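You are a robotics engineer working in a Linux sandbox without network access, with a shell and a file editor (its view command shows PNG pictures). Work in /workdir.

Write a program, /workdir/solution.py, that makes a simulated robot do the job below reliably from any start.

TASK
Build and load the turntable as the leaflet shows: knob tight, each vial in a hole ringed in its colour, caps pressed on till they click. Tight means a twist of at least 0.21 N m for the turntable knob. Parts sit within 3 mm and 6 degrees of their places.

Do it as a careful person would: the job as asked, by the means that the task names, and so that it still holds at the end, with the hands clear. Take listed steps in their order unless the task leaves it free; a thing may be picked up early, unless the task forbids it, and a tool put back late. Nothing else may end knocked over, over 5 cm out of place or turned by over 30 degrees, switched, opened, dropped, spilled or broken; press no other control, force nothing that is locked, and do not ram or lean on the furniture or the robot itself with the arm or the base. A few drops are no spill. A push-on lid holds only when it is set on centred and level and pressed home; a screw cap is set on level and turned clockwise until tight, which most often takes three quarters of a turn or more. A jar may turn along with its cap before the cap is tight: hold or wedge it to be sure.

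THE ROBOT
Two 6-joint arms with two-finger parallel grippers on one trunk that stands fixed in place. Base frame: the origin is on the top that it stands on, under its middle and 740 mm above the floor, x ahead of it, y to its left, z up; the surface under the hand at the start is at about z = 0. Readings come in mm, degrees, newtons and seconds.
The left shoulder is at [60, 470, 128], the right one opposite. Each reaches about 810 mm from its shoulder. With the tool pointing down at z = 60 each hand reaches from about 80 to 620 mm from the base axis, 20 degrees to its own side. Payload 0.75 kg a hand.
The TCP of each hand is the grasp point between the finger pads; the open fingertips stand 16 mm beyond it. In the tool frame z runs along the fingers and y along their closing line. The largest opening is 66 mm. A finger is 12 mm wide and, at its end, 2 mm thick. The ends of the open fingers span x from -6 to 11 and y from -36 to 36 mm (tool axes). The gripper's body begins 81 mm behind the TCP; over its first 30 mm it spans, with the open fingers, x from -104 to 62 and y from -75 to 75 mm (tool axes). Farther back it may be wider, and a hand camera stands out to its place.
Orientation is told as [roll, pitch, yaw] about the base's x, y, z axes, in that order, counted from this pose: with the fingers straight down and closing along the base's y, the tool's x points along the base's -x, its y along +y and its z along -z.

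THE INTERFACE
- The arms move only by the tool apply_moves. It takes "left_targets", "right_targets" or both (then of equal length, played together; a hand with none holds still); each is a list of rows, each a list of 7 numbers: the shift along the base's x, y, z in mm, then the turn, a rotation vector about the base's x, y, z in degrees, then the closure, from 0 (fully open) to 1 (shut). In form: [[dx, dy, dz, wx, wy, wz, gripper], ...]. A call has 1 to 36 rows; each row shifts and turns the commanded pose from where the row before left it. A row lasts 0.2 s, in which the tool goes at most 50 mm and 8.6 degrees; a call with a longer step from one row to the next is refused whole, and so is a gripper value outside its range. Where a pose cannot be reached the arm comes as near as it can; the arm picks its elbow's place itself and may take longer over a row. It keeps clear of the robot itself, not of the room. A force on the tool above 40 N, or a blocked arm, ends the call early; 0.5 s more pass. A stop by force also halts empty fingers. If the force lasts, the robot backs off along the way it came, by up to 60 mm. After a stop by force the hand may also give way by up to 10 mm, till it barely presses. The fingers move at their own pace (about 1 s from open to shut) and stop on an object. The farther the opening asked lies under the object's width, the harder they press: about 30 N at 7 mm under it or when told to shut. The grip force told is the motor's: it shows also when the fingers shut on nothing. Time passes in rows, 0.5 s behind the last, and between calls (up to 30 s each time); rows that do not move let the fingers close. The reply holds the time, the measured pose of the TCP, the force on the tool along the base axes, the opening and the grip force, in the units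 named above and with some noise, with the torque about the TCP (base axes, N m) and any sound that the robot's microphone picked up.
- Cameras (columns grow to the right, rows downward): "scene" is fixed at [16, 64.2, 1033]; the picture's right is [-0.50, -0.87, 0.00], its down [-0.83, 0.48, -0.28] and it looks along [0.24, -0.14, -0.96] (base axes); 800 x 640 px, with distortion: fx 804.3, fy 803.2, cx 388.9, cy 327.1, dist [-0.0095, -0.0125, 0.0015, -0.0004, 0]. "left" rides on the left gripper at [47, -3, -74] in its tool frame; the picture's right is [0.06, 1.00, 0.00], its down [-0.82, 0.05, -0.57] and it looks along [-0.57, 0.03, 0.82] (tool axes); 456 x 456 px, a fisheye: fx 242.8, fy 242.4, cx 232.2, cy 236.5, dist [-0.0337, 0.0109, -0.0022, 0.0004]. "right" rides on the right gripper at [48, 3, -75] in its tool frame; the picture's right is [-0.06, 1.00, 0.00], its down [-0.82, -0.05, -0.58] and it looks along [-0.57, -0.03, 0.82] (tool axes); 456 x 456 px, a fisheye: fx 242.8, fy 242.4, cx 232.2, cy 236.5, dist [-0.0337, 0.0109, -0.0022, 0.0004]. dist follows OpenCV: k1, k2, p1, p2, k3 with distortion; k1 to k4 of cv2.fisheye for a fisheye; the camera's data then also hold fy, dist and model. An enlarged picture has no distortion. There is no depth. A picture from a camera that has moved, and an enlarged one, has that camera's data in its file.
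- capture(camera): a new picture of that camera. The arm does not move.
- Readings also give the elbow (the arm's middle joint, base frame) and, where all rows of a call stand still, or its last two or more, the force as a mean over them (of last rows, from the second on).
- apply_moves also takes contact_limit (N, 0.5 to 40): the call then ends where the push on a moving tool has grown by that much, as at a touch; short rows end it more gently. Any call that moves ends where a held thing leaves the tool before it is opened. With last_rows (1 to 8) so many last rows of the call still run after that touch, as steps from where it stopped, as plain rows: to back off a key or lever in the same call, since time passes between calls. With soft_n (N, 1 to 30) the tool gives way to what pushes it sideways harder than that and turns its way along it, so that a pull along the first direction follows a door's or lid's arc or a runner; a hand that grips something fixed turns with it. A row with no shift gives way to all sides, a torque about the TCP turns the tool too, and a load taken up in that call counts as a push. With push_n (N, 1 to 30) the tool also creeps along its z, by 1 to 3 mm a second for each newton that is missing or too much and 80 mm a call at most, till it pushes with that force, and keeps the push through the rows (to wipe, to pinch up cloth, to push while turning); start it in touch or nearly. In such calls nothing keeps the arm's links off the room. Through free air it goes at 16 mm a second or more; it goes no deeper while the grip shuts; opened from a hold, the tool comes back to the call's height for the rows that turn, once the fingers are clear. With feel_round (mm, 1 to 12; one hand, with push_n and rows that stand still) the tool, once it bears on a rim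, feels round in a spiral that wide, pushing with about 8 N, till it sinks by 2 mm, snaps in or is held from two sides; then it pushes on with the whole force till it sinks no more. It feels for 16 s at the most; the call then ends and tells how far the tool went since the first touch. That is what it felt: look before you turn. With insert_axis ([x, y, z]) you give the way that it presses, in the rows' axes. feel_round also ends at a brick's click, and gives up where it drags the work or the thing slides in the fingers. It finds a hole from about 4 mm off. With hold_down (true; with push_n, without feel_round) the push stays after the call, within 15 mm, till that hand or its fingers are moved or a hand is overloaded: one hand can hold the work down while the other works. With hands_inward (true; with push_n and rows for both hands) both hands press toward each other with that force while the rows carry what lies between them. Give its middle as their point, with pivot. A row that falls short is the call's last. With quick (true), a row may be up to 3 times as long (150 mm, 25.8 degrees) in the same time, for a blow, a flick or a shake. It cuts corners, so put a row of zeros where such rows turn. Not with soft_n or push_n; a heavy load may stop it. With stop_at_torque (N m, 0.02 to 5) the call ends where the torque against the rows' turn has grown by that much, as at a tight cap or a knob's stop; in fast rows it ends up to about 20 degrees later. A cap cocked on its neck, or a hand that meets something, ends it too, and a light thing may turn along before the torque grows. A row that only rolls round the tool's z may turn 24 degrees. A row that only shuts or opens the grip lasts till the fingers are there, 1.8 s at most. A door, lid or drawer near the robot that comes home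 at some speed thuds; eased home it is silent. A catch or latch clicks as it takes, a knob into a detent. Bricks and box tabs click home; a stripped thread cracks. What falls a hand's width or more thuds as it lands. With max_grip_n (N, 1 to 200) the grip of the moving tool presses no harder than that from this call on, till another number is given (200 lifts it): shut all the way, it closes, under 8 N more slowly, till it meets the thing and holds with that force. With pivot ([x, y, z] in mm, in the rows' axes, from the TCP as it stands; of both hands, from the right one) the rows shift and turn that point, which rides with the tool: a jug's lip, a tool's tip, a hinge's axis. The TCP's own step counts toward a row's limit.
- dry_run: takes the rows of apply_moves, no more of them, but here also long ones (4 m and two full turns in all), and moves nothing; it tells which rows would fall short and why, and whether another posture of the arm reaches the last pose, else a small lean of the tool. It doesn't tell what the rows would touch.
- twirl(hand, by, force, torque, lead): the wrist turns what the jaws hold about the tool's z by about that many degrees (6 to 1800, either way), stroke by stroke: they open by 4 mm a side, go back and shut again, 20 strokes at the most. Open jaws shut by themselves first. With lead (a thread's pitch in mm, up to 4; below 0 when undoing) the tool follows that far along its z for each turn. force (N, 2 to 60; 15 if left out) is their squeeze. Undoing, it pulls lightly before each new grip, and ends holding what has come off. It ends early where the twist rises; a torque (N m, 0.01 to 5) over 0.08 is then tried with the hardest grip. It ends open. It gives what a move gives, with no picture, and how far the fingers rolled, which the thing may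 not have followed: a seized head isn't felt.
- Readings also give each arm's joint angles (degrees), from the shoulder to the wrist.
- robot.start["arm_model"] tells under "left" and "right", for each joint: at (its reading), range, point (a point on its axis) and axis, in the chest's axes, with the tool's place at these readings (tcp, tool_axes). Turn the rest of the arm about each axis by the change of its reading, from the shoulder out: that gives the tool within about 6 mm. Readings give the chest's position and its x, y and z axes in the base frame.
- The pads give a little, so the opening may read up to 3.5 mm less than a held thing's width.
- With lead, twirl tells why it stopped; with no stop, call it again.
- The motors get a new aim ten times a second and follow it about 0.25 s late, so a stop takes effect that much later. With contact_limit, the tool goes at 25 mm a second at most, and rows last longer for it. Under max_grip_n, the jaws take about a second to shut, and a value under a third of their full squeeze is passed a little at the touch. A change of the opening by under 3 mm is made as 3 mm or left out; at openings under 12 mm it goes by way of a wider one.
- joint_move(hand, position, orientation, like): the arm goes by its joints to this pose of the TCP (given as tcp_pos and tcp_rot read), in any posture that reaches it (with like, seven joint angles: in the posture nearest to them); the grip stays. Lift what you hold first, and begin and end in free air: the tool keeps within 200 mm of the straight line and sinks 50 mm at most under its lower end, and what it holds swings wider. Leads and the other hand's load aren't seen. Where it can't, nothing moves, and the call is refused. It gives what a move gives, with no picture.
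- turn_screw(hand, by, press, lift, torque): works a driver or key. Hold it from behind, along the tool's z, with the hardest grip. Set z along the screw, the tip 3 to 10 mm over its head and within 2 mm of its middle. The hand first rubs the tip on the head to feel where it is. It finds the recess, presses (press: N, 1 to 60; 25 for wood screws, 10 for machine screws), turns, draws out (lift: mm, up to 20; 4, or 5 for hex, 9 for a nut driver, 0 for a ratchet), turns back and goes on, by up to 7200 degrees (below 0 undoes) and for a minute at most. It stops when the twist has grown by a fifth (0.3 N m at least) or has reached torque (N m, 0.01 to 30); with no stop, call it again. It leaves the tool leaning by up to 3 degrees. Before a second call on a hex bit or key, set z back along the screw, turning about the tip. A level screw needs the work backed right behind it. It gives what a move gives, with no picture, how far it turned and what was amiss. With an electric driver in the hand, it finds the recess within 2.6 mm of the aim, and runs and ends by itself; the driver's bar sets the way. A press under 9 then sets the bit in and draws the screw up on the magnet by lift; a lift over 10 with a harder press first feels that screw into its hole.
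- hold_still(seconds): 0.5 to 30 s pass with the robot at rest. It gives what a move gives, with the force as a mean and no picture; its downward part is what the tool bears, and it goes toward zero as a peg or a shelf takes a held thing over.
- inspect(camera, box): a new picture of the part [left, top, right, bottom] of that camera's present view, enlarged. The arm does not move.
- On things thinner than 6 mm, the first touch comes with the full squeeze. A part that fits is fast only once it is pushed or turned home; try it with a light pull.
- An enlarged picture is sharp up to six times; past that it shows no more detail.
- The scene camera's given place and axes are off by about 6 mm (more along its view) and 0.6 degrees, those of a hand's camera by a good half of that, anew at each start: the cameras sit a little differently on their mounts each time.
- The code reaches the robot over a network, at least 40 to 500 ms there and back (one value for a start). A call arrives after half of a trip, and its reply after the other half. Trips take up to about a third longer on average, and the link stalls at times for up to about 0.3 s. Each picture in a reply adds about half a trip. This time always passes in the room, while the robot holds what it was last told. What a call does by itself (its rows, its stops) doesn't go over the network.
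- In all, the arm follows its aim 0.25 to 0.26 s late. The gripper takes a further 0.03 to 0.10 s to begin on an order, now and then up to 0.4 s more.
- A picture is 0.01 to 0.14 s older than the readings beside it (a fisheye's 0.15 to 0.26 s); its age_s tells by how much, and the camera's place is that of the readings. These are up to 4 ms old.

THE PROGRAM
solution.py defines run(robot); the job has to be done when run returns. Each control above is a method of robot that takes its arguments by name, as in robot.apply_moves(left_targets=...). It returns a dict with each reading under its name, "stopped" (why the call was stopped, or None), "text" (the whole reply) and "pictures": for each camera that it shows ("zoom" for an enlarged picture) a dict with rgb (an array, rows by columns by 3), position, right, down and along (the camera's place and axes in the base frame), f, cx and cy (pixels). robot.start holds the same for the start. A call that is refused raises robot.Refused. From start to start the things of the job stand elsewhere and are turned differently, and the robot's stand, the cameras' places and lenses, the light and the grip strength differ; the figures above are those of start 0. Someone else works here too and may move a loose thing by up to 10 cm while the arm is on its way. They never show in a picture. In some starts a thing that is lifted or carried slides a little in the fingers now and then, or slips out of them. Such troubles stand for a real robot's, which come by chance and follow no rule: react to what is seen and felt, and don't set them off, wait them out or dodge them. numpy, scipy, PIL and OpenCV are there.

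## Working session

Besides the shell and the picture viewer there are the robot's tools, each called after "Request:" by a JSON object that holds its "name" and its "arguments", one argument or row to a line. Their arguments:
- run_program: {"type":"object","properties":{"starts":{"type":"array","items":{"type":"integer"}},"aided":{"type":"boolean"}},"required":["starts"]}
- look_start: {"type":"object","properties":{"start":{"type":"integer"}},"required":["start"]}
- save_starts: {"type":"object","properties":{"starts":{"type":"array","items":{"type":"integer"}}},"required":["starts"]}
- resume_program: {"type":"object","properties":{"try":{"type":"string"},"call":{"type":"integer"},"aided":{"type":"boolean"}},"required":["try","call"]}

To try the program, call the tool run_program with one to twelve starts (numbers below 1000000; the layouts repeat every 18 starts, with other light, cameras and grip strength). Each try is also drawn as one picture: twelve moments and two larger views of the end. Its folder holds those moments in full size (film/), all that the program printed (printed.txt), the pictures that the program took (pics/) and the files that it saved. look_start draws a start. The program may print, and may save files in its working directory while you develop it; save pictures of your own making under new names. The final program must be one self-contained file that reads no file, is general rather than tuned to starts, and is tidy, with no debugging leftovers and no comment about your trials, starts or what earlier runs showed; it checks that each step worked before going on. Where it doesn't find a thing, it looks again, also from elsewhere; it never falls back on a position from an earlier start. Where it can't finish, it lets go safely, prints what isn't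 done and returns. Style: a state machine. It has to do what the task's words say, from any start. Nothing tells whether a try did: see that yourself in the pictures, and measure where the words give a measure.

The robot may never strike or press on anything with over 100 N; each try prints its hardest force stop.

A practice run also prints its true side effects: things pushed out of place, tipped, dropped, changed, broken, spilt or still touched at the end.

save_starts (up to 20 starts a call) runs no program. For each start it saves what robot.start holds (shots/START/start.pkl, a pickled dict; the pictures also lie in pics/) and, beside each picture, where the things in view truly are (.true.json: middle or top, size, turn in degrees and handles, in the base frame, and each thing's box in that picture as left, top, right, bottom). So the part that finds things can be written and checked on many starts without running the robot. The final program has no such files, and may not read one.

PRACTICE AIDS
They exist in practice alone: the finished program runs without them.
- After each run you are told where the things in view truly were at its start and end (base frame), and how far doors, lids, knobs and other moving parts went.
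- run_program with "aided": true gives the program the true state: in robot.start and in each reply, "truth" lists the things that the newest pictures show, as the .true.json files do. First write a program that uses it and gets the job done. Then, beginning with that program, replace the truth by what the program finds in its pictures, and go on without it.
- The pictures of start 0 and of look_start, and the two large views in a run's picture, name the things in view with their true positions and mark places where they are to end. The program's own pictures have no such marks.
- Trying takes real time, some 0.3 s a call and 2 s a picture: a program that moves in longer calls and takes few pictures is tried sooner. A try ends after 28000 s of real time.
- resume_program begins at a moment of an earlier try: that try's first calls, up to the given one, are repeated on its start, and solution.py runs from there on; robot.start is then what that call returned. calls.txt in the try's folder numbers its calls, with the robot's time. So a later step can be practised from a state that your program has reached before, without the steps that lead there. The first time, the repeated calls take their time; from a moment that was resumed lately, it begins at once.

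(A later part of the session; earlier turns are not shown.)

```bash
cd /workdir; cat src/a_head.py src/b_vision.py
```

```text
"""Build and load the turntable as the leaflet shows.

Order of work: three spacers on the pins, the hole plate (arrow over arrow), the
knob, six vials in the rings of their colour, six caps.  Lengths are in mm and
angles in radians, in the base frame, unless a name says otherwise.
"""
import itertools
import re
from copy import copy
from dataclasses import dataclass

import cv2
import numpy as np
from scipy.spatial.transform import Rotation

DEG = np.pi / 180
EYE = np.eye(3)
UP = EYE[2]
DOWN = np.diag([-1.0, 1.0, -1.0])       # tool axes with the fingers straight down

# The parts, each in its own frame: origin under its middle, x toward its red arrow.
DISC_R = 82.0
BASE_TOP, PIN_TOP, SPINDLE_TOP = 24.0, 48.0, 69.0
PIN_CIRCLE, PIN_ANGLES = 34.0, (70 * DEG, 180 * DEG, 290 * DEG)
PLATE_SEAT, PLATE_THICK, HUB_TOP = 40.0, 4.0, 18.0
HOLE_CIRCLE, HOLE_R, RING_R = 62.0, 11.05, 16.1
CAP_SEAT = 60.0
VIALS = ('blue', 'green', 'orange')
RADIUS = dict(spacer=7.0, knob=15.5, cap=10.0, plate=15.5, **dict.fromkeys(VIALS, 10.25))
HEIGHT = dict(spacer=16.0, knob=16.0, cap=12.7, plate=HUB_TOP, **dict.fromkeys(VIALS, 45.0))

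# A colour is told by a weighted sum of red, green and blue; hues are in degrees.
TINT = dict(blue=(-.7, -.3, 1), green=(-.6, 1, -.4), orange=(1, 0, -1), spacer=(.6, .4, -1),
            knob=(-1, .5, .5), red=(1, -.5, -.5), light=(.33, .34, .33), dark=(-.33, -.34, -.33))
HUES = dict(red=(-20, 13), orange=(13, 34), spacer=(34, 62), green=(100, 160), knob=(160, 197),
            blue=(197, 240))

TIP = 16.0                              # the fingertips stand this far beyond the TCP
FULL_GAP = 66.0


# ---------------------------------------------------------------- geometry

def rot(vector):
    return cv2.Rodrigues(np.asarray(vector, float))[0]


def rot_vector(matrix):
    return Rotation.from_matrix(matrix).as_rotvec()


def rot_z(angle):
    return rot(UP * angle)


def nearest_rotation(matrix):
    u, _, vt = np.linalg.svd(matrix)
    return u @ vt


def wrap(angle):
    return (angle + np.pi) % (2 * np.pi) - np.pi


def norm(vector):
    return np.linalg.norm(vector, axis=-1)


def polar(radius, angle, z=0.0):
    return np.stack(np.broadcast_arrays(radius * np.cos(angle), radius * np.sin(angle), z), -1)


def around(count):
    return np.arange(count) * 2 * np.pi / count


def flat(vector, z=0.0):
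    return np.array([vector[0], vector[1], z], float)


def swing(source, target):
    """The smallest rotation that turns one unit vector onto another."""
    axis = np.cross(source, target)
    return rot(axis / (norm(axis) + 1e-12) * np.arctan2(norm(axis), source @ target))


class Pose:
    """A place p and axes R.  `a @ b` chains poses, `a(points)` maps points."""

    def __init__(self, p=(0, 0, 0), R=EYE):
        self.p, self.R = np.array(p, float), np.array(R, float)

    def __matmul__(self, other):
        return Pose(self(other.p), self.R @ other.R)

    def __call__(self, points):
        return np.asarray(points, float) @ self.R.T + self.p

    @property
    def inv(self):
        return Pose(-self.p @ self.R, self.R.T)

    @property
    def yaw(self):
        return np.arctan2(self.R[1, 0] - self.R[0, 1], self.R[0, 0] + self.R[1, 1])

    @property
    def tilt(self):
        return np.arccos(np.clip(self.R[2, 2], -1, 1))

    def shifted(self, shift):
        return Pose(self.p + shift, self.R)

    def raised(self, height):
        return self.shifted(UP * height)

    def levelled(self, z):
        return Pose(flat(self.p, z), rot_z(self.yaw))


def pin_place(index):
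    return polar(PIN_CIRCLE, PIN_ANGLES[index], BASE_TOP)


def hole_place(index):
    return polar(HOLE_CIRCLE, index * np.pi / 4, PLATE_THICK)


# ---------------------------------------------------------------- pictures

# Corners of one finger in the tool frame, y counted outward from its pad.
FINGER = np.array([[7.9, 0, 16], [7.9, 1.5, 16], [-2.4, 0, 16], [-2.4, 1.5, 16], [21, 0, -36], [21, 19, -36],
                   [-13, 0, -55], [-13, 22, -55], [29, 0, -45], [29, 22, -45], [29, 0, -66], [29, 24, -66]])


class View:
    """A picture, white-balanced, with the pose of its camera."""

    def __init__(self, picture):
        self.camera = self.told = Pose(picture['position'], nearest_rotation(
            np.array([picture['right'], picture['down'], picture['along']], float).T))
        self.focal = np.array([picture['f'], picture.get('fy', picture['f'])], float)
        self.middle = np.array([picture['cx'], picture['cy']], float)
        self.model, self.dist = picture.get('model'), picture.get('dist')
        image = cv2.GaussianBlur(np.asarray(picture['rgb'], np.float32), (0, 0), .7)
        self.size = np.array(image.shape[1::-1])
        self.clear = np.ones(image.shape[:2], np.uint8)
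        self.clear[[0, 1, -2, -1]] = self.clear[:, [0, 1, -2, -1]] = 0
        if self.model == 'fisheye':
            pixels = np.dstack(np.meshgrid(*map(np.arange, self.size)))
            self.clear[norm((pixels - self.middle) / self.focal) > 1.02] = 0
        sample = image[::3, ::3].reshape(-1, 3)
        sample = sample[sample.mean(1) > .5 * np.percentile(sample.mean(1), 90)] + 1
        gain = np.ones(3, np.float32)
        for spread in (.45, .25, .15):
            colour = sample * gain
            grey = sample[np.ptp(colour, axis=1) < spread * colour.max(1)]
            if len(grey) > 200:
                gain = 1 / np.median(grey / grey.mean(1, keepdims=True), axis=0)
        self.gain, self.image, self.level = gain, image * gain, np.median(sample)

    def copy(self):
        twin = copy(self)
        twin.clear = self.clear.copy()
        return twin

    def balance(self, gain):
        self.gain, self.image = gain, self.image * (gain / self.gain)

    def pixel(self, points):
        x = self.camera.inv(points)
        if self.model == 'fisheye':
            radius = norm(x[..., :2]) + 1e-9
            angle = np.arctan2(radius, x[..., 2])
            plane = x[..., :2] * (angle * np.polyval([*self.dist[::-1], 1], angle ** 2) / radius)[..., None]
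        else:
            plane = x[..., :2] / np.maximum(x[..., 2:], 1e-3)
            if self.model == 'radial':
                square = (plane ** 2).sum(-1, keepdims=True).clip(0, 1)
                plane = plane * (1 + square * (self.dist[0] + square * self.dist[1]))
        return np.clip(plane * self.focal + self.middle, -9000, 9000)

    def ray(self, pixel):
        plane = (np.asarray(pixel, float) - self.middle) / self.focal
        if self.model == 'fisheye':
            angle = radius = norm(plane) + 1e-9
            for _ in range(5):
                angle = radius / np.polyval([*self.dist[::-1], 1], angle ** 2)
            plane = plane * (np.tan(angle) / radius)[..., None]
        x = np.concatenate([plane, np.ones_like(plane[..., :1])], -1)
        return x / norm(x)[..., None] @ self.camera.R.T

    def ground(self, pixel, z):
        """Where the sight line through a pixel meets the level z."""
        ray = self.ray(pixel)
        return self.camera.p + ray * ((z - self.camera.p[2]) / np.minimum(ray[..., 2], -1e-3))[..., None]

    def scale(self, point):
        """Pixels per mm at a point."""
        step = np.cross(point - self.camera.p, self.camera.R[:, 1])
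        return norm(self.pixel(point + step / norm(step)) - self.pixel(point))

    def sample(self, pixels, image=None):
        image = self.image if image is None else image
        grid = np.asarray(pixels, np.float32)
        values = cv2.remap(image, grid.reshape(-1, grid.shape[-2], 2), None, cv2.INTER_LINEAR)
        return values.reshape(grid.shape[:-1] + image.shape[2:])

    def shows(self, points):
        return self.sample(self.pixel(np.atleast_2d(points)), self.clear) > 0

    def silhouette(self, points):
        """Mask of the convex body that the points span."""
        points = np.asarray(points, float)
        if self.model == 'fisheye' and len(points) < 20:
            share = np.linspace(0, 1, 6)[:, None, None, None]
            points = (points[:, None] * share + points[None] * (1 - share)).reshape(-1, 3)
        points = points[self.camera.inv(points)[:, 2] > 3]
        mask = np.zeros_like(self.clear)
        if len(points) > 2:
            cv2.fillConvexPoly(mask, cv2.convexHull(np.int32(self.pixel(points) * 8)), 1, shift=3)
        return mask

    def hide(self, points, margin=2):
        kernel = np.ones((2 * margin + 1,) * 2, np.uint8)
        self.clear[cv2.dilate(self.silhouette(points), kernel) > 0] = 0

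    def hide_fingers(self, tool, gap):
        for side in (-1, 1):
            corners = tool((FINGER + [0, gap / 2, 0]) * [1, side, 1])
            self.hide(corners[:8])
            self.hide(corners[4:])
        self.hide(tool([[x, y, z] for x in (-100, 0) for y in (-75, 75) for z in (-72, -80)]))

    def chart(self, middle, half, step, z):
        """The picture laid out on the level z (rows along x): colours, mask, points."""
        span = np.arange(-half, half + step / 2, step)
        points = flat(middle, z) + np.stack(np.broadcast_arrays(span[:, None], span[None], 0.0), -1)
        pixels = self.pixel(points)
        return self.sample(pixels), self.sample(pixels, self.clear) > 0, points


def hue_and_saturation(colours):
    colours = np.asarray(colours, np.float32)
    hue = cv2.cvtColor(colours.reshape(-1, 1, 3), cv2.COLOR_RGB2HSV)[:, 0, 0].reshape(colours.shape[:-1])
    return (hue + 60) % 360 - 60, np.ptp(colours, axis=-1) / (colours.max(-1) + 25)


def has_colour(colours, name, least=.22):
    hue, saturation = hue_and_saturation(colours)
    return (hue >= HUES[name][0]) & (hue < HUES[name][1]) & (saturation > least)


# ---------------------------------------------------------------- shapes
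# A shape maps the camera's place (in the part's frame) to rows of edge samples:
# point, tangent, direction in which the tint falls off, tint.

def edges(points, tangents, outward, tint):
    return np.hstack(np.broadcast_arrays(points, tangents, outward, np.array(TINT[tint], float)))


def circle(radius, z, tint, angles, middle=(0, 0, 0)):
    return edges(polar(radius, angles, z) + flat(middle), polar(1, angles + np.pi / 2), polar(1, angles), tint)


def facing(eye, width, count):
    """Angles of an arc that faces the eye."""
    return np.arctan2(eye[1], eye[0]) + np.linspace(-width, width, count)


def flanks(radius, low, high, tint, eye, count=10):
    """The two straight edges of a cylinder's outline."""
    if norm(eye[:2]) < 1.3 * radius:
        return np.zeros((0, 12))
    angles = np.repeat(facing(eye, np.arccos(radius / norm(eye[:2])), 2), count)
    heights = np.tile(np.linspace(low, high, count), 2)
    return edges(polar(radius, angles, heights), UP, polar(1, angles), tint)


def outline(profile, tint, eye, count):
    """The curved edges of the outline of a convex turned body; profile: (radius, z)."""
    radius, z = np.array(profile, float).T
    angles = around(count)
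    toward = polar(1, angles) @ eye
    sight = np.arctan2(radius - toward[:, None], np.abs(eye[2] - z))
    corner = sight.argmax(1)
    return circle(radius[corner], z[corner], tint, angles)


def arrow(start, end, half_width):
    corners = np.array([[start[0], -half_width, start[1]], [end, 0, start[1]], [start[0], half_width, start[1]]])
    rows = []
    for a, b in zip(corners, np.roll(corners, -1, 0)):
        along = (b - a) / norm(b - a)
        rows.append(edges(a + np.linspace(.25, .75, 6)[:, None] * (b - a), along, np.cross(along, UP), 'red'))
    return np.vstack(rows)


def base_rim(eye):
    return outline([(80.2, BASE_TOP), (81.75, BASE_TOP - 1.6), (81.75, BASE_TOP - 6.4)], 'dark', eye, 128)


def base_shape(eye):
    rim = base_rim(eye)
    rim[:, :2] *= np.tile([1.0028, .9995, .9984, .9995], 32)[:, None]       # the rim has 32 corners
    return np.vstack([rim, arrow((72.0, BASE_TOP), 80.3, 6.0)])


def plate_shape(colours):
    rows = [arrow((34.0, PLATE_THICK), 42.0, 6.0)]
    for index, colour in enumerate(colours):
        radius = RING_R if colour else HOLE_R
        rows.append(circle(radius, PLATE_THICK, colour or 'dark', around(32), hole_place(index)))
    rows = np.vstack(rows)
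    return lambda eye: rows


def spacer_shape(eye):
    return np.vstack([outline([(7, 16), (7, 0)], 'spacer', eye, 48), flanks(7, 2, 14, 'spacer', eye, 8),
                      circle(3.5, 16, 'dark', around(24))])


def knob_shape(eye):
    return np.vstack([outline([(15.3, 16), (15.75, 15.2), (15.75, 5)], 'knob', eye, 40),
                      circle(4.3, 16, 'dark', around(40))])


def cap_shape(eye):
    return np.vstack([circle(4.4, HEIGHT['cap'], 'red', around(40))])


def vial_shape(colour):
    def shape(eye):
        band = outline([(7.6, 35.3), (10.25, 32), (10.25, 12)], colour, eye, 48)
        mouth = circle(7.5, 35.3, colour, facing(eye, 1.2, 16)) * np.repeat([1, 1, -1, 1], 3)
        return np.vstack([band[band[:, 2] < 13], flanks(10.25, 14, 30, colour, eye), mouth])
    return shape


SHAPES = dict(spacer=spacer_shape, knob=knob_shape, cap=cap_shape, **{c: vial_shape(c) for c in VIALS})


def body(kind, pose, low=0.0, high=None, radius=None):
    """Points on the two rims of a part, or of a slice of it."""
    heights = np.array([[low], [HEIGHT[kind] if high is None else high]])
    return pose(polar(radius or RADIUS[kind], around(16), heights).reshape(-1, 3))


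# ---------------------------------------------------------------- fitting

@dataclass
class Fit:
    pose: Pose
    share: float        # of the edge samples in view, the share that found its edge
    count: int          # edge samples in view
    firmness: np.ndarray = None     # inverse covariance of the pose's shifts and turns


def find_edges(view, rows, pose, reach):
    """For each edge sample: the pixel of the best edge near it, its normal, seen?, found?"""
    points = pose(rows[:, :3])
    pixels = view.pixel(points)
    along = view.pixel(points + .05 * rows[:, 3:6] @ pose.R.T) - pixels
    outward = view.pixel(points + .05 * rows[:, 6:9] @ pose.R.T) - pixels
    along /= norm(along)[:, None] + 1e-12
    normals = along[:, ::-1] * [1, -1]
    normals *= np.where((normals * outward).sum(1) < 0, -1, 1)[:, None]
    steps = np.arange(-np.ceil(reach) - 1.5, np.ceil(reach) + 1.6, .5)
    line = pixels[:, None] + steps[:, None] * normals[:, None]
    colours = sum(view.sample(line + k * along[:, None]) for k in (-1, 0, 1)) / 3
    clear = view.sample(line, view.clear) > 0
    change = colours[:, :-4] - colours[:, 4:]
    fall = np.minimum(.58 * norm(change), 4 * (change * rows[:, None, 9:]).sum(2)) * (clear[:, :-4] & clear[:, 4:])
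    steps = steps[2:-2]
    best = (fall * np.exp(-.4 * (steps / reach) ** 2))[:, 1:-1].argmax(1) + 1
    index = np.arange(len(rows))
    before, peak, after = (fall[index, best + k] for k in (-1, 0, 1))
    offset = steps[best] + .5 * np.clip(.5 * (before - after) / np.minimum(before - 2 * peak + after, -1e-6), -1, 1)
    seen = clear[:, clear.shape[1] // 2]
    brightness = colours[index, best + 2].max(1)
    found = seen & (peak > .045 * brightness + 2.5) & (peak >= .98 * np.maximum(before, after))
    return pixels + offset[:, None] * normals, normals, seen, found


def fit_shape(view, shape, guess, spread, reach, axes=EYE):
    """Fit a shape to the edges in a view.

    spread: how far the pose may lie from the guess (3 shifts, 3 turns in degrees, along
    `axes`).  reach: how far (mm) from the guess the first search for edges goes.
    """
    weight = 1 / (np.array(spread, float) * [1, 1, 1, DEG, DEG, DEG]) ** 2
    scale = view.scale(guess.p)
    finest = max(1.5, .3 * scale)
    reaches = [finest] * 2
    while reaches[0] < reach * scale:
        reaches.insert(0, reaches[0] * 1.5)
    pose = guess
    for reach in reaches:
        rows = shape(pose.inv(view.camera.p))
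        targets, normals, seen, found = find_edges(view, rows, pose, reach)
        if found.sum() < 6:
            return Fit(pose, 0.0, int(seen.sum()))
        for width in (.6, .4, .3):
            points = pose(rows[found, :3])
            pixels = view.pixel(points)
            miss = ((targets[found] - pixels) * normals[found]).sum(1)
            slope = np.stack([((view.pixel(points + .01 * axis) - pixels) * normals[found]).sum(1) / .01
                              for axis in EYE], 1)
            jacobian = np.hstack([slope @ axes, np.cross(points - pose.p, slope) @ axes])
            trust = 1 / (1 + (miss / (width * reach)) ** 2) ** 2 / (.4 * reach) ** 2
            drift = np.r_[(pose.p - guess.p) @ axes, rot_vector(pose.R @ guess.R.T) @ axes]
            step = np.linalg.solve(jacobian.T * trust @ jacobian + np.diag(weight),
                                   jacobian.T @ (trust * miss) - weight * drift)
            pose = Pose(pose.p + axes @ step[:3], rot(axes @ step[3:]) @ pose.R)
    share = (np.abs(miss) < .55 * finest).sum() / max(seen.sum(), 1)
    return Fit(pose, share, int(seen.sum()), jacobian.T * trust @ jacobian)


# ---------------------------------------------------------------- finding the two discs

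def disc_peaks(values, mask, step, inner, outer, count=3):
    """Chart cells where the mean of the values in one ring most exceeds that in another."""
    span = np.arange(-int(outer[1] / step), int(outer[1] / step) + 1) * step
    distance = np.hypot(span[:, None], span[None])
    mask = mask.astype(np.float32)
    means, shares = [], []
    for low, high in (inner, outer):
        kernel = ((distance >= low) & (distance < high)).astype(np.float32)
        total, share = (cv2.filter2D(a, -1, kernel / kernel.sum(), borderType=cv2.BORDER_CONSTANT)
                        for a in (values.astype(np.float32) * mask, mask))
        means.append(total / (share + 1e-3))
        shares.append(share)
    score = (means[0] - means[1]) * (shares[0] > .6) * (shares[1] > .45)
    for _ in range(count):
        cell = np.unravel_index(score.argmax(), score.shape)
        if score[cell] <= 0:
            return
        yield cell
        cv2.circle(score, (int(cell[1]), int(cell[0])), int(25 / step), 0, -1)


def arrow_angle(view, pose, radius, z):
    """Direction of the red arrow on a disc, in the disc's frame; None if none shows."""
    angles = around(360)
    points = pose(polar(radius + np.array([[-1.5], [0], [1.5]]), angles, z))
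    red = (has_colour(view.sample(view.pixel(points)), 'red', .3) & view.shows(points)).sum(0)
    near = sum(np.roll(red, k) for k in range(-5, 6))
    if near.max() < 6:
        return None
    peak = angles[near.argmax()]
    offsets = wrap(angles - peak)
    return peak + np.average(offsets, weights=red * (np.abs(offsets) < 12 * DEG))


def search_base(view, middle, half, slack):
    """The base anywhere within `half` of a point; slack: the camera's doubt in degrees."""
    colours, mask, points = view.chart(middle, half + 100, 3.0, BASE_TOP)
    dark = -np.log(colours.max(2) + 20)
    for cell in disc_peaks(dark, mask, 3.0, (50, 78), (88, 104)):
        spread = [20, 20, 3 * slack, slack, slack, .01]
        fit = fit_shape(view, base_rim, Pose(flat(points[cell])), spread, 14)
        angle = arrow_angle(view, fit.pose, 75, BASE_TOP) if fit.share > .7 and fit.count > 65 else None
        if angle is not None:
            fit = fit_shape(view, base_shape, fit.pose @ Pose(R=rot_z(angle)), [20, 20, 20, 9, 9, 5], 1.5)
            if fit.share > .7:
                return fit
    return None


def ring_colours(view, pose):
    """The colour of the ring round each of the eight holes (None for none), or None if unsure."""
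    names = []
    for index in range(8):
        points = pose(hole_place(index) + polar(14, around(24)))
        colours = view.sample(view.pixel(points))[view.shows(points)]
        if len(colours) < 8:
            return None
        votes = {name: has_colour(colours, name, .16).mean() for name in VIALS}
        best = max(votes, key=votes.get)
        names.append(best if votes[best] > .4 else None)
    return names


def search_plate(view, middle, half, slack, z=0.0, colours=None):
    """The plate anywhere within `half` of a point: (fit, ring colours) or None."""
    chart, mask, points = view.chart(middle, half + 100, 2.0, z + PLATE_THICK)
    tinted = sum(has_colour(chart, name) for name in VIALS)
    rings = np.array([hole_place(index) + polar(14, around(10)) for index in range(8)]).reshape(-1, 3)
    turns = np.array([rings @ rot_z(angle).T for angle in around(72)[:9]])
    shifts = np.array(list(itertools.product(np.arange(-9, 10, 3.0), np.arange(-9, 10, 3.0), [0])))
    vivid = cv2.GaussianBlur(np.float32(sum(has_colour(view.image, name) for name in VIALS)), (0, 0), 1)
    spread = [20, 20, 3 * slack, slack, slack, 10]
    for cell in disc_peaks(tinted, mask, 2.0, (46, 78), (84, 100)):
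        places = flat(points[cell], z) + shifts
        score = view.sample(view.pixel(places[:, None, None] + turns), vivid).mean(2)
        place, turn = np.unravel_index(score.argmax(), score.shape)
        pose = Pose(places[place], rot_z(turn * 5 * DEG))
        for reach in (5, 2.5):
            names = ring_colours(view, pose)
            if names and sum(map(bool, names)) > 3:
                pose = fit_shape(view, lambda eye: plate_shape(names)(eye)[18:], pose, spread, reach).pose
        angle = arrow_angle(view, pose, 37, PLATE_THICK)
        if angle is None:
            continue
        pose = pose @ Pose(R=rot_z(round(angle / (np.pi / 4)) * np.pi / 4))
        names = colours or ring_colours(view, pose)
        if names and sorted(filter(None, names)) == sorted(VIALS * 2):
            fit = fit_shape(view, plate_shape(names), pose, [20, 20, 20, 9, 9, 5], 2.5)
            if fit.share > .6 and fit.count > 130:
                return fit, names
    return None


# ---------------------------------------------------------------- finding everything else

def search_leaflet(view, base):
    """The middle of the leaflet's lower edge, x pointing behind it: the nearest long straight edge."""
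    depth, width = np.arange(96, 350, 2.0), np.arange(-480, 481, 5.0)
    grid = np.stack(np.broadcast_arrays(depth[:, None], width[None], 0.0), -1)
    found = []
    for angle in np.radians(np.arange(-20, 20.1, .5)):
        frame = Pose(flat(base), rot_z(angle))
        pixels = view.pixel(frame(grid))
        grey, clear = np.log(view.sample(pixels).mean(2) + 10), view.sample(pixels, view.clear)
        step = cv2.blur((grey[2:] - grey[:-2]) * clear[2:] * clear[:-2], (3, 1))
        support = np.maximum(*(cv2.blur(np.float32(sign * step > .035), (84, 1), borderType=cv2.BORDER_CONSTANT)
                               for sign in (1, -1)))
        found.append((np.sort(support.max(1))[-4:].sum(), frame, support))
    _, frame, support = max(found, key=lambda entry: entry[0])
    rows = np.flatnonzero(support.max(1) > .6)
    if not len(rows):
        return None
    row = rows[0] + support[rows[0]:rows[0] + 3].max(1).argmax()
    return frame @ Pose([depth[row + 1], width[support[row] > support[row].max() - .02].mean(), 0])


# The coloured piece of each small part: colour, from z, to z, radius.
MARKS = dict(spacer=('spacer', 0, 16, 7), knob=('knob', 3, 16, 15.5), cap=('red', 12.7, 12.7, 4.4),
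             **{colour: (colour, 12, 29, 10.25) for colour in VIALS})


def blobs(view, colour):
    """The convex masks of the patches of one colour, with their middles."""
    mask = np.uint8(has_colour(view.image, colour, .26)) & view.clear
    for contour in cv2.findContours(mask, cv2.RETR_EXTERNAL, cv2.CHAIN_APPROX_SIMPLE)[0]:
        hull = cv2.convexHull(contour)
        moments = cv2.moments(hull)
        if moments['m00'] >= 8:
            middle = np.array([moments['m10'], moments['m01']]) / moments['m00']
            yield cv2.fillConvexPoly(np.zeros_like(mask), hull, 1), middle


def search_parts(view, kind):
    """Parts of one kind that stand upright on the bare table: (pose, likeness)."""
    colour, low, high, radius = MARKS[kind]
    for patch, middle in blobs(view, colour):
        pose = Pose(flat(view.ground(middle, (low + high) / 2)))
        if view.scale(pose.p) < .6 or view.ray(middle)[2] > -.25:
            continue
        model = view.silhouette(body(kind, pose, low, high, radius))
        overlap = (patch & model).sum() / max((patch | model).sum(), 1)
        if overlap < .4 or patch.sum() > 1.35 * model.sum() or (model & view.clear).sum() < .97 * model.sum():
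            continue
        fit = fit_shape(view, SHAPES[kind], pose, [5, 5, .1, .01, .01, .01], 3)
        whole = view.silhouette(body(kind, fit.pose))
        border = cv2.dilate(whole, np.ones((13, 13))) - cv2.dilate(whole, np.ones((7, 7)))
        colours = view.image[(border & view.clear) > 0]
        bare = (hue_and_saturation(colours)[1] < .16) & (colours.max(1) > .5 * view.level)
        if fit.share > .35 and len(bare) and bare.mean() > .55:
            yield fit.pose, (overlap + fit.share) / 2 * bare.mean()


def search_wood(view):
    """Points on the vial rack, or on anything else that is large and wooden."""
    colours, mask, points = view.chart(view.camera.p, 240, 4.0, 18.0)
    wood = cv2.morphologyEx(np.uint8(has_colour(colours, 'spacer') & mask), cv2.MORPH_CLOSE, np.ones((3, 3)))
    contours = [cv2.convexHull(c) for c in cv2.findContours(wood, cv2.RETR_EXTERNAL, cv2.CHAIN_APPROX_SIMPLE)[0]
                if cv2.contourArea(c) > 130]
    wood = cv2.erode(cv2.drawContours(np.zeros_like(wood), contours, -1, 1, -1), np.ones((3, 3)))
    return points[wood > 0]
```

```bash
cd /workdir; cat src/c_chain.py src/d_arm.py src/e_world.py
```

```text
# ---------------------------------------------------------------- the arms' geometry

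JOINTS = [0, 1, 3, 4, 5, 6]             # the readings that belong to real joints


def turn_between(axis, source, target):
    """The angle about an axis that takes one vector round to another."""
    return np.arctan2(axis @ np.cross(source, target), source @ target - (axis @ source) * (axis @ target))


class Chain:
    """The nominal kinematics of one arm, which has a spherical wrist."""

    def __init__(self, start, side):
        model = start['arm_model'][side]
        chest = Pose(start['chest position'], nearest_rotation(np.transpose(start['chest axes'])))
        self.at = np.radians(model['at'])[JOINTS]
        self.low, self.high = np.radians(model['range'])[JOINTS].T
        self.points = chest(model['point'])[JOINTS]
        axes = np.array(model['axis'])[JOINTS] @ chest.R.T
        self.axes = axes / norm(axes)[:, None]
        self.home = chest @ Pose(model['tcp'], nearest_rotation(np.transpose(model['tool_axes'])))
        self.shoulder = self.points[1]

    def links(self, q):
        """The tool's pose, and each joint's axis and a point on it."""
        moved, axes, points = Pose(), [], []
        for axis, point, angle in zip(self.axes, self.points, q - self.at):
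            axes.append(moved.R @ axis)
            points.append(moved(point))
            turn = rot(axis * angle)
            moved = moved @ Pose(point - turn @ point, turn)
        return moved @ self.home, np.array(axes), np.array(points)

    def pose(self, q):
        return self.links(q)[0]

    def jacobian(self, q, point):
        _, axes, points = self.links(q)
        return np.hstack([np.cross(axes, point - points), axes]).T

    def joints(self, pose):
        """The joint angles for a tool pose, elbow up; they may lie outside the joints' ranges."""
        axes, moved = self.axes, pose @ self.home.inv
        upper, fore = self.points[2] - self.shoulder, self.points[4] - self.points[2]
        wrist = moved(self.points[4]) - self.shoulder
        change = np.zeros(6)
        change[0] = turn_between(axes[0], upper + fore, wrist)
        bend = (wrist @ wrist - upper @ upper - fore @ fore) / (2 * norm(upper) * norm(fore))
        change[2] = np.arccos(np.clip(bend, -1, 1)) - turn_between(axes[2], upper, fore)
        turned, elbow = rot(axes[0] * change[0]), rot(axes[2] * change[2])
        change[1] = turn_between(axes[1], upper + elbow @ fore, turned.T @ wrist)
        rest = (turned @ rot(axes[1] * change[1]) @ elbow).T @ moved.R
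        roll = rest @ axes[5]
        change[4] = np.arccos(np.clip(axes[3] @ roll, -1, 1)) - turn_between(axes[4], axes[3], axes[5])
        pitched = rot(axes[4] * change[4])
        change[3] = turn_between(axes[3], pitched @ axes[5], roll)
        change[5] = turn_between(axes[5], axes[4], (rot(axes[3] * change[3]) @ pitched).T @ rest @ axes[4])
        return wrap(self.at + change)
# ---------------------------------------------------------------- moving and looking

# How far each joint's aim lies beyond its reading once it has moved backward or forward;
# for the shoulder this changes with the arm's outreach (per mm).
LAG = np.radians([[-.08, .26, -.85, -.15, -.17, -.15], [.08, .30, -.1, .2, .17, .17]])
SHOULDER_LAG = np.radians([-.0043, -.0014])
STRAIGHT_ARM = 596.0                    # longest distance asked for from shoulder to wrist


class Arm:
    """One arm.  Poses are true ones: the joint readings corrected by the calibration."""

    def __init__(self, robot, side):
        self.robot, self.side = robot, side
        self.chain = Chain(robot.start, side)
        self.offsets = np.zeros(6)
        self.lag = LAG.mean(0)
        self.closure = 0.0
        self.read(robot.start)
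        self.told_mount = self.mount = self.tool.inv @ View(robot.start['pictures'][side]).told

    def read(self, reply):
        def value(name):
            return np.array(reply[f'{self.side}_{name}'], float)
        axes = Rotation.from_euler('xyz', value('tcp_rot'), degrees=True).as_matrix() @ DOWN
        self.reading = Pose(value('tcp_pos'), axes)
        self.q = self.chain.joints(self.reading)
        self.force, self.torque = value('contact_force'), value('wrist_torque')
        self.gap, self.squeeze = float(value('finger_gap')), float(value('grasp_force'))
        self.stopped = reply['stopped'] or ('out of reach' if 'out of reach' in reply['text'] else '')
        self.heard = str(reply.get('heard', ''))

    @property
    def tool(self):
        return self.pose(self.q)

    def pose(self, q):
        return self.chain.pose(q + self.offsets)

    def joints(self, tool):
        return self.chain.joints(tool) - self.offsets

    def reaches(self, tool, margin=3 * DEG):
        wrist = (tool @ self.chain.home.inv)(self.chain.points[4])
        if norm(wrist - self.chain.shoulder) > STRAIGHT_ARM:
            return False
        q = self.joints(tool)
        return bool((q > self.chain.low + margin).all() and (q < self.chain.high - margin).all() and q[4] > 12 * DEG)

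    def heading(self, point):
        """The direction from the shoulder to a point."""
        return np.arctan2(*(point - self.chain.shoulder)[1::-1])

    def view(self, picture):
        camera = self.tool @ self.mount
        view = View(picture)
        view.camera = Pose(camera.p, camera.R @ (self.reading @ self.told_mount).R.T @ view.told.R)
        view.hide_fingers(self.tool, self.gap)
        return view

    def look(self):
        return self.view(self.robot.capture(camera=self.side)['pictures'][self.side])

    def zoom(self, wide, point, size):
        """An enlarged view of `size` mm round a point; `wide` is a full view from this pose."""
        half = np.clip(size / 2 * wide.scale(point), 38, 150)
        middle = np.clip(wide.pixel(point), half, wide.size - half)
        box = [int(v) for v in np.r_[middle - half, middle + half]]
        view = self.view(self.robot.inspect(camera=self.side, box=box)['pictures']['zoom'])
        view.balance(wide.gain)
        return view

    def lags(self, q):
        lags = LAG.copy()
        lags[:, 1] += SHOULDER_LAG * norm((self.chain.pose(q)([0, 0, -150]) - self.chain.shoulder)[:2])
        return lags

    def rows(self, path, stride):
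        """Rows that lead through the joint angles of a path in spite of friction, and the lag after them."""
        q, lag, rows = self.q, self.lag, []
        for target in path:
            start = q + lag
            lag = np.where(np.abs(target - q) > .02 * DEG, np.choose(target > q, self.lags(target)), lag)
            q, count = target, 1
            while True:
                poses = [self.chain.pose(a) for a in np.linspace(start, q + lag, count + 1)]
                steps = np.array([np.r_[b.p - a.p, rot_vector(b.R @ a.R.T) / DEG] for a, b in zip(poses, poses[1:])])
                excess = max(norm(steps[:, :3]).max() / stride, norm(steps[:, 3:]).max() / 8.4)
                if excess <= 1 and norm(q + lag - start) < 30 * DEG * count:
                    break
                count = max(count + 1, int(count * excess))
            rows += [[*map(float, step), self.closure] for step in steps]
        return rows, lag

    def play(self, rows, **options):
        """Play rows: the number of those that were begun."""
        for first in range(0, len(rows), 36):
            self.read(self.robot.apply_moves(**{self.side + '_targets': rows[first:first + 36]}, **options))
            if self.stopped:
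                row = re.search(r'row (\d+)', self.stopped)
                return first + (int(row[1]) if row else 1)
        return len(rows)

    def rest(self, count):
        return [[0.0] * 6 + [self.closure]] * count

    def follow(self, path, stride=45.0, rest=3, **options):
        """Move through a list of joint angles.  False if the move was stopped."""
        aim = self.chain.pose(self.q + self.lag)
        rows, self.lag = self.rows(path, stride)
        played = rows[:self.play(rows + self.rest(rest), **options)]
        if "on the row's line" in self.stopped:
            for row in np.array(played):
                aim = Pose(aim.p + row[:3], rot(row[3:6] * DEG) @ aim.R)
            way = row[:3] / (norm(row[:3]) + 1e-9)
            aim = aim.shifted(way * (way @ (self.reading.p - aim.p)))
            self.lag = np.clip(self.chain.joints(aim) - self.q, -2 * DEG, 2 * DEG)
        elif self.stopped:
            self.lag = np.zeros(6)
        return not self.stopped

    def line(self, target, start=None):
        """The joint angles along a straight line to a tool pose."""
        start = start or self.tool
        turn = rot_vector(target.R @ start.R.T)
        shares = np.linspace(0, 1, 2 + int(norm(target.p - start.p) / 20))[1:]
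        return [self.joints(Pose(start.p + s * (target.p - start.p), rot(s * turn) @ start.R)) for s in shares]

    def relax(self, weight=0.0):
        """Aim the joints at the middle of their play, so that the arm does not creep; the shoulder `weight` lower."""
        lag = self.lags(self.q).mean(0) + [0, weight, 0, 0, 0, 0]
        a, b = self.chain.pose(self.q + self.lag), self.chain.pose(self.q + lag)
        self.play([[*map(float, np.r_[b.p - a.p, rot_vector(b.R @ a.R.T) / DEG]), self.closure]])
        self.lag = lag

    def roll(self, angle, step=8 * DEG, **options):
        """Turn the last joint to an angle; a larger one is clockwise as seen from behind the hand."""
        angles = np.linspace(self.q[5], angle, 2 + int(abs(angle - self.q[5]) / step))[1:]
        return self.follow([np.r_[self.q[:5], a] for a in angles], rest=1, **options)

    def press(self, push, rows, **options):
        """Play rows while pushing straight down with a force."""
        self.play(rows, push_n=push, insert_axis=[0, 0, -1], **options)
        self.lag = np.zeros(6) if self.stopped else self.lags(self.q).mean(0) + [0, DEG, 0, 0, 0, 0]

    def grip(self, gap, **options):
        self.closure = float(np.clip(1 - gap / FULL_GAP, 0, 1))
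        self.play(self.rest(1), **options)


# ---------------------------------------------------------------- calibration

@dataclass
class Sighting:
    arm: Arm
    q: np.ndarray
    disc: str
    seen: Pose              # the disc in the camera's frame
    weight: np.ndarray      # turns the error of its pose into units of the expected error


class Calibration:
    """Finds the arms' joint offsets and camera mounts from views of the two level discs."""

    DOUBT = np.r_[np.radians([.5, .5, .5, 2.5, 2.5, 2.5]), 3.5, 3.5, 3.5, np.radians([.3, .3, .3])]
    NOISE = np.r_[.3, .3, .4, np.radians([.15, .15, .15])]

    def __init__(self, arms):
        self.arms, self.sightings, self.discs = arms, [], {}
        self.values = np.zeros((len(arms), 12))

    def add(self, arm, view, disc, fit):
        depth = np.r_[fit.pose.p - view.camera.p, 0, 0, 0] * (.006 if disc == 'base' else .002)
        covariance = 4 * np.linalg.inv(fit.firmness + 1e-6 * np.eye(6)) + np.diag(self.NOISE ** 2) + np.outer(depth, depth)
        weight = np.linalg.inv(np.linalg.cholesky(covariance))
        self.sightings.append(Sighting(arm, arm.q, disc, view.camera.inv @ fit.pose, weight))

    def count(self, arm):
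        return sum(s.arm is arm for s in self.sightings)

    def mount(self, arm, values):
        return Pose(arm.told_mount.p + values[6:9], rot(values[9:]) @ arm.told_mount.R)

    def solve(self, moves):
        """Fit, given the sightings before which their disc was moved: cost, values, disc poses."""
        values, places, keys = self.values.copy(), {}, []
        for index, sighting in enumerate(self.sightings):
            keys.append((sighting.disc, sum(m <= index for m in moves if self.sightings[m].disc == sighting.disc)))
        order = sorted(set(keys))
        for _ in range(4):
            jacobian = [np.eye(values.size, values.size + 3 * len(order)) / np.tile(self.DOUBT, len(values))[:, None]]
            errors = [(values / self.DOUBT).ravel()]
            for sighting, key in zip(self.sightings, keys):
                arm, which = sighting.arm, self.arms.index(sighting.arm)
                q = sighting.q + values[which, :6]
                tool = arm.chain.pose(q)
                camera = tool @ self.mount(arm, values[which])
                disc = camera @ sighting.seen
                place = places.setdefault(key, disc.levelled(0))
                block = np.zeros((6, jacobian[0].shape[1]))
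                block[:, 12 * which:12 * which + 12] = np.hstack([
                    arm.chain.jacobian(q, disc.p), np.vstack([tool.R, 0 * EYE]),
                    np.vstack([np.cross(tool.R.T, disc.p - camera.p).T, tool.R])])
                block[[0, 1, 5], values.size + 3 * order.index(key) + np.arange(3)] = -1
                jacobian.append(sighting.weight @ block)
                errors.append(sighting.weight @ np.r_[disc.p - place.p, rot_vector(disc.R @ place.R.T)])
            jacobian, errors = np.vstack(jacobian), np.concatenate(errors)
            step = np.linalg.lstsq(jacobian, -errors, rcond=None)[0]
            values += step[:values.size].reshape(values.shape)
            for key, (x, y, turn) in zip(order, step[values.size:].reshape(-1, 3)):
                places[key] = Pose(places[key].p + [x, y, 0], rot_z(turn) @ places[key].R)
        return errors @ errors, values, {key[0]: places[key] for key in order}

    def update(self):
        """Apply the best fit; where it is poor, allow that a disc was moved between two views."""
        moves, best = [], self.solve([])
        while best[0] > 50 + 8 * len(self.sightings) and len(moves) < min(4, len(self.sightings) - 1):
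            trials = {m: self.solve(moves + [m]) for m in range(1, len(self.sightings)) if m not in moves}
            moves.append(min(trials, key=lambda m: trials[m][0]))
            best = trials[moves[-1]]
        self.cost, self.values, self.discs = best
        for arm, values in zip(self.arms, self.values):
            arm.offsets, arm.mount = values[:6], self.mount(arm, values)
# ---------------------------------------------------------------- what is where

NEEDED = dict(spacer=3, knob=1, cap=6, **dict.fromkeys(VIALS, 2))
LEAFLET_SLOPE, LEAFLET_HALF, LEAFLET_TOP = 68 * DEG, 235.0, 300.0
MAST_FOOT, MAST_AXIS, MAST_R = np.array([0, 0, 66.0]), np.array([-.317, 0, .948]), 33.0       # the robot's trunk

# Balls that cover the hand, in the tool frame: x, y, z, radius (a finger's y counts from its pad).
FINGER_BALLS = np.array([[-1, 1, 15, 1.2], [7, 1, 15, 1.2], [-3, 2, 7, 2], [8, 2, 7, 2], [-5, 3.5, -3, 3.5],
                         [9, 3.5, -3, 3.5], [-9, 6, -18, 6], [11, 6, -18, 6], [-13, 10, -38, 10],
                         [17, 10, -38, 10], [-15, 11, -58, 12], [18, 11, -58, 12]], float)
BODY_BALLS = np.array([[x, y, -95, 17] for x in (-16, 16) for y in (-62, -30, 0, 30, 62)]
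                      + [[50, 0, -82, 16], [-55, 0, -122, 26], [-82, 0, -118, 30], [0, 0, -140, 42],
                         [0, 0, -200, 42]], float)


@dataclass(eq=False)
class Part:
    kind: str
    pose: Pose
    likeness: float = 1.0
    failures: int = 0


@dataclass(eq=False)
class Slot:
    """A place on the turntable: what belongs there, and where, in the turntable's frame."""
    kind: str
    place: np.ndarray
    name: str
    filled: bool = False
    failures: int = 0


def part_balls(kind):
    """Balls that cover a part, in its own frame."""
    if kind == 'plate':
        return np.c_[np.vstack([polar(DISC_R - 4, around(24), 4), polar(45, around(12), 4)]), np.full(36, 4)]
    return np.c_[polar(RADIUS[kind] - 4, around(6), 4), np.full(6, 4)]


def hand_balls(gap):
    fingers = [(FINGER_BALLS + [0, gap / 2, 0, 0]) * [1, side, 1, 1] for side in (-1, 1)]
    return np.vstack(fingers + [BODY_BALLS])


class World:
    """Where things were last seen, and how far a hand is from them."""

    def __init__(self, shoulders):
        self.base = self.leaflet = self.colours = None
        self.parts, self.slots, self.wood = [], [], set()
        self.fixed = [[0, 0, 44, 70]]
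        for x, y, _ in shoulders:
            self.fixed += [[x, y, 105, 14], [x, y, 66, 160]]

    def of_kind(self, kind):
        return [part for part in self.parts if part.kind == kind]

    def seat(self, slot):
        return self.base @ Pose(slot.place)

    def lay_out(self):
        """List the turntable's places in the order of the leaflet."""
        holes = [(index, colour, hole_place(index)) for index, colour in enumerate(self.colours) if colour]
        self.slots = [Slot('spacer', pin_place(index), f'spacer {index + 1}') for index in range(3)]
        self.slots += [Slot('plate', UP * PLATE_SEAT, 'hole plate'), Slot('knob', UP * (PLATE_SEAT + HUB_TOP), 'knob')]
        self.slots += [Slot(colour, flat(place, BASE_TOP), f'vial in hole {index + 1}') for index, colour, place in holes]
        self.slots += [Slot('cap', flat(place, CAP_SEAT), f'cap in hole {index + 1}') for index, _, place in holes]

    def has(self, kind):
        return any(slot.filled and slot.kind == kind for slot in self.slots)

    def behind_leaflet(self, point):
        if self.leaflet is None:
            return False
        depth, across, _ = self.leaflet.inv(point)
        return depth > 0 and abs(across) < LEAFLET_HALF + .5 * depth

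    def on_disc(self, point):
        discs = [self.base] + [part.pose for part in self.of_kind('plate')]
        return any(norm((point - disc.p)[:2]) < DISC_R + 5 for disc in discs)

    def note(self, kind, pose, likeness):
        """Enter a part that was seen, or bring its entry up to date."""
        if self.behind_leaflet(pose.p) or self.on_disc(pose.p):
            return
        for part in self.of_kind(kind):
            if norm(part.pose.p - pose.p) < 2 * RADIUS[kind] + 4:
                if likeness > part.likeness - .15:
                    part.pose, part.likeness = pose, max(likeness, part.likeness)
                return
        self.parts.append(Part(kind, pose, likeness))

    def lose(self, part):
        self.parts = [other for other in self.parts if other is not part]

    def posts(self, without=None):
        """Everything but the leaflet as upright cylinders (x, y, radius, top), leaving out a part or slot."""
        posts = self.fixed + [[x, y, 9, 24] for x, y in self.wood]
        for part in self.parts:
            if part is not without:
                posts.append([*part.pose.p[:2], RADIUS[part.kind], HEIGHT[part.kind]])
                if part.kind == 'plate':
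                    posts.append([*part.pose.p[:2], DISC_R, PLATE_THICK])
        if self.base is None:
            return np.array(posts, float)
        x, y, _ = self.base.p
        if not isinstance(without, Slot):
            posts.append([x, y, DISC_R, PLATE_SEAT + PLATE_THICK if self.has('plate') else BASE_TOP])
        elif without.kind in ('plate', 'knob'):
            return np.array(posts, float)
        posts += [[x, y, 8, 40], [x, y, 4, SPINDLE_TOP]]
        for slot in self.slots:
            x, y, z = self.seat(slot).p
            if isinstance(without, Slot) and norm((slot.place - without.place)[:2]) < 1:
                continue
            if slot.kind == 'spacer':
                posts.append([x, y, 3, PIN_TOP])
            if slot.filled:
                posts.append([x, y, RADIUS[slot.kind], z + HEIGHT[slot.kind]])
        return np.array(posts, float)

    def clearance(self, tools, balls, posts):
        """For each tool pose, the smallest gap between the balls and anything but the table."""
        points = np.array([tool(balls[:, :3]) for tool in tools])
        middle = points.reshape(-1, 3).mean(0)
        posts = posts[norm(posts[:, :2] - middle[:2]) - posts[:, 2] < norm(points - middle).max() + 80]
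        side = norm(points[..., None, :2] - posts[:, :2]) - posts[:, 2]
        above = points[..., None, 2] - posts[:, 3]
        gaps = np.where((side > 0) & (above > 0), np.hypot(side, above), np.maximum(side, above))
        gaps = np.minimum(gaps.min(2, initial=80), norm(np.cross(points - MAST_FOOT, MAST_AXIS)) - MAST_R)
        if self.leaflet is not None:
            depth, across, z = np.moveaxis(self.leaflet.inv(points), -1, 0)
            gaps = np.minimum(gaps, np.max([z * np.cos(LEAFLET_SLOPE) - depth * np.sin(LEAFLET_SLOPE) - 3,
                                            np.abs(across) - LEAFLET_HALF, z - LEAFLET_TOP], axis=0))
        return (gaps - balls[:, 3]).min(1)
```

```bash
cd /workdir; cat src/f_plan.py src/g_survey.py
```

```text
# ---------------------------------------------------------------- planning

LEANS = np.radians([0, 10, 19, 27, 34, 40, -10, -19])
GRIP_HEIGHT = dict(spacer=10.0, knob=11.0, cap=9.0, plate=12.0, **dict.fromkeys(VIALS, 29.0))
HOVER = 45.0                            # the hand looks at a part from this far above its grasp


def tool_axes(yaw, lean):
    return rot_z(yaw) @ rot([0, -lean, 0]) @ DOWN


def grasp(kind, lean):
    """The tool's pose in the frame of the part that it holds."""
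    axes = tool_axes(0, lean)
    return Pose(UP * GRIP_HEIGHT[kind] - axes @ [0 if kind == 'knob' else 2.5, 0, 10], axes)


def open_gap(kind):
    return 2 * RADIUS[kind] + 16


def release_gap(kind):
    return 2 * RADIUS[kind] + 8


def stance_cost(world, arm, tool, gap, posts, rise):
    """How awkward a tool pose is, with the way up from it; infinite where it will not do."""
    if not (arm.reaches(tool) and arm.reaches(tool.raised(rise))):
        return np.inf
    room = world.clearance([tool.raised(h) for h in np.linspace(0, rise, 4)], hand_balls(gap), posts).min()
    if room < 1:
        return np.inf
    q = arm.joints(tool)
    return (max(0, 14 - room) / 4) ** 2 + (q[5] / 2) ** 2 + q[3] ** 2 + (max(0, 35 - q[2] / DEG) / 15) ** 2


@dataclass
class Plan:
    """One hand's way to take a part and put it somewhere."""
    cost: float
    arm: Arm
    lean: float
    hand: Pose          # the tool in the part's frame
    spin: float         # how the part stands turned at its goal


def plans(world, arms, part, goal, slot=None):
    """The ways to bring a part to a goal with one grasp, the best first."""
    kind, found = part.kind, []
    posts_here, posts_there = world.posts(part), world.posts(slot or part)
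    for arm, lean in itertools.product(arms, [0] if slot and kind == 'knob' else LEANS):
        if max(norm((pose.p - arm.chain.shoulder)[:2]) for pose in (part.pose, goal)) > 600 + 200 * abs(lean):
            continue
        hand, yaws = grasp(kind, lean), around(24)
        take = np.array([stance_cost(world, arm, part.pose @ Pose(R=rot_z(yaw)) @ hand, open_gap(kind),
                                     posts_here, HOVER) for yaw in yaws])
        put = np.array([stance_cost(world, arm, goal @ Pose(R=rot_z(yaw)) @ hand, release_gap(kind),
                                    posts_there, 38) for yaw in yaws])
        if slot and kind == 'plate':
            i = j = (take + put).argmin()
        else:
            i, j = take.argmin(), put.argmin()
        if np.isfinite(take[i] + put[j]):
            cost = take[i] + put[j] + (lean / (20 * DEG)) ** 2
            found.append(Plan(cost, arm, lean, Pose(R=rot_z(yaws[i])) @ hand, yaws[j] - yaws[i]))
    return sorted(found, key=lambda plan: plan.cost)


def within_reach(arm, tool):
    """The pose itself, or the first one toward the shoulder that the arm reaches."""
    inward = -polar(8, arm.heading(tool.p))
    for _ in range(30):
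        if arm.reaches(tool, 0):
            break
        tool = tool.shifted(inward)
    return tool


def route(world, arm, target, balls):
    """The lowest clear way to a tool pose, as a list of joint angles."""
    start, posts = arm.tool, world.posts()
    ends = world.clearance([start, target], balls, posts)
    best = (-np.inf, None)
    for detour, level in itertools.product((0, 150), (0, 100, 135, 175, 230, 300)):
        corners = [within_reach(arm, tool.raised(max(0, level - tool.p[2]))) for tool in (start, target)]
        middle = [arm.joints(tool) for tool in corners]
        if detour:
            half = arm.pose(np.mean(middle, 0))
            middle.insert(1, arm.joints(half.shifted(-polar(detour, arm.heading(half.p)))))
        path = (arm.line(corners[0])[:-1] + middle + arm.line(target, corners[1])) if level or detour else middle[1:]
        tools = [arm.pose(q) for a, b in zip([arm.q] + path, path)
                 for q in np.linspace(a, b, 2 + int(norm(b - a) / (3 * DEG)))[1:]]
        away = np.array([[norm(tool.p - end.p) for end in (start, target)] for tool in tools])
        needed = np.minimum(22, (ends - 2 + .12 * away).min(1))
        lowest = np.array([(tool(balls[:, :3])[:, 2] - balls[:, 3]).min() for tool in tools])
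        spare = min((world.clearance(tools, balls, posts) - needed).min(), (lowest - np.minimum(25, .2 * away.min(1))).min())
        if spare >= 0:
            return path
        best = max(best, (spare, path), key=lambda entry: entry[0])
    return best[1]


def viewpoint(world, arm, point, distance, balls, roll=0.0, lean=0.0, aside=(38.0, 0.0)):
    """A tool pose that shows a point above the fingers, as near the wished roll and lean as can be."""
    posts, options = world.posts(), []
    for turn, tip, further in itertools.product(np.radians(np.arange(-150, 151, 15)), LEANS, (0, 40)):
        cost = ((turn - roll) / (45 * DEG)) ** 2 + ((tip - lean) / (15 * DEG)) ** 2 + further / 30
        options.append((cost, turn, tip, further))
    for _, turn, tip, further in sorted(options):
        axes = tool_axes(arm.heading(point) + turn, tip)
        tool = Pose(point - axes @ [*aside, distance + further], axes)
        if arm.reaches(tool) and world.clearance([tool], balls, posts)[0] > 28:
            return tool
    return None


# ---------------------------------------------------------------- the robot in its room

class Trouble(Exception):
    """A step did not work out."""


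class Cell:
    """The two arms and what they know of the table: moving about, and looking for things."""

    def __init__(self, robot):
        self.robot = robot
        self.arms = [Arm(robot, 'left'), Arm(robot, 'right')]
        self.world = World([arm.chain.shoulder for arm in self.arms])
        self.calibration = Calibration(self.arms)
        self.parked = set()
        self.held = None

    def balls(self, arm):
        balls = hand_balls(max(arm.gap, FULL_GAP * (1 - arm.closure)))
        if self.held and self.held.arm is arm:
            load = part_balls(self.held.kind)
            balls = np.vstack([balls, np.c_[self.held.pose(load[:, :3]), load[:, 3]]])
        return balls

    def park(self, arm):
        if arm not in self.parked:
            heading = -np.sign(arm.chain.shoulder[1]) * 5 * DEG
            spot = Pose(flat(arm.chain.shoulder, 250) + polar(190, heading), tool_axes(heading, 0))
            arm.follow(route(self.world, arm, spot, self.balls(arm)), rest=0)
            self.parked.add(arm)

    def travel(self, arm, tool):
        for other in self.arms:
            if other is not arm:
                self.park(other)
        self.parked.discard(arm)
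        if not arm.follow(route(self.world, arm, tool, self.balls(arm)), rest=5):
            raise Trouble(f'the {arm.side} arm was stopped on its way')

    def nearest(self, point):
        return min(self.arms, key=lambda arm: norm((point - arm.chain.shoulder)[:2]))

    def look_at(self, arm, point, distance, **wishes):
        """A view of a point, or None where the arm cannot get one."""
        tool = viewpoint(self.world, arm, point, distance, self.balls(arm), **wishes)
        if tool is None:
            return None
        self.travel(arm, tool)
        return arm.look()

    def scene(self):
        for arm in self.arms:
            self.park(arm)
        return View(self.robot.capture(camera='scene')['pictures']['scene'])

    def spot_discs(self, view, middle, half, slack):
        """Look for the base and the loose plate in a view: the fits, by name."""
        world, fits = self.world, {}
        base = search_base(view, middle, half, slack)
        if base and abs(base.pose.p[2]) < 40:
            fits['base'], world.base = base, base.pose.levelled(0)
        plate = search_plate(view, middle, half, slack, colours=world.colours)
        if plate and abs(plate[0].pose.p[2]) < 40:
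            fits['plate'], world.colours = plate
            world.parts = [p for p in world.parts if p.kind != 'plate'] + [Part('plate', plate[0].pose.levelled(0))]
        return fits

    def disc_place(self, disc):
        return self.world.base.p if disc == 'base' else self.world.of_kind('plate')[0].pose.p

    def sight(self, arm, disc, roll, lean, distance):
        """Take one calibration view of a disc."""
        point = flat(self.disc_place(disc), BASE_TOP if disc == 'base' else PLATE_THICK)
        view = self.look_at(arm, point, distance, roll=roll * DEG, lean=lean * DEG)
        if view is None:
            return
        for name, fit in self.spot_discs(view, point, 220, 5).items():
            if fit.count > (125 if name == 'base' else 200):
                self.calibration.add(arm, view, name, fit)
        if self.calibration.sightings:
            self.calibration.update()

    def note(self, view):
        """Enter all the loose things that a view shows."""
        for kind in MARKS:
            for pose, likeness in search_parts(view, kind):
                self.world.note(kind, pose, likeness)
        self.world.wood |= {(12 * round(x / 12), 12 * round(y / 12)) for x, y, _ in search_wood(view)}

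    def sweep(self, points, roll=0.0, distance=175.0):
        """Look over the table, until each of the points has been in plain view."""
        world = self.world
        points = np.array([p for p in points if not world.behind_leaflet(p) and not world.on_disc(p)
                           and all(norm(p[:2] - post[:2]) > post[2] for post in world.fixed)])
        while len(points):
            arm = min(self.arms, key=lambda a: (a in self.parked, a.side))
            mine = points[[self.nearest(p + [0, -60, 0]) is arm for p in points]]
            if not len(mine):
                arm, mine = self.nearest(points[0] + [0, -60, 0]), points
            first = mine[norm(mine - arm.tool.p).argmin()]
            middle = mine[norm(mine - first) < 130].mean(0)
            view = self.look_at(arm, middle, distance, roll=roll)
            done = norm(points - first) < 1
            if view is not None:
                self.note(view)
                margin = np.vstack([polar(22, around(6), 0), UP * 45])
                done |= np.array([view.shows(p + margin).all() for p in points]) & (norm(points - view.camera.p) < 340)
            points = points[~done]
```

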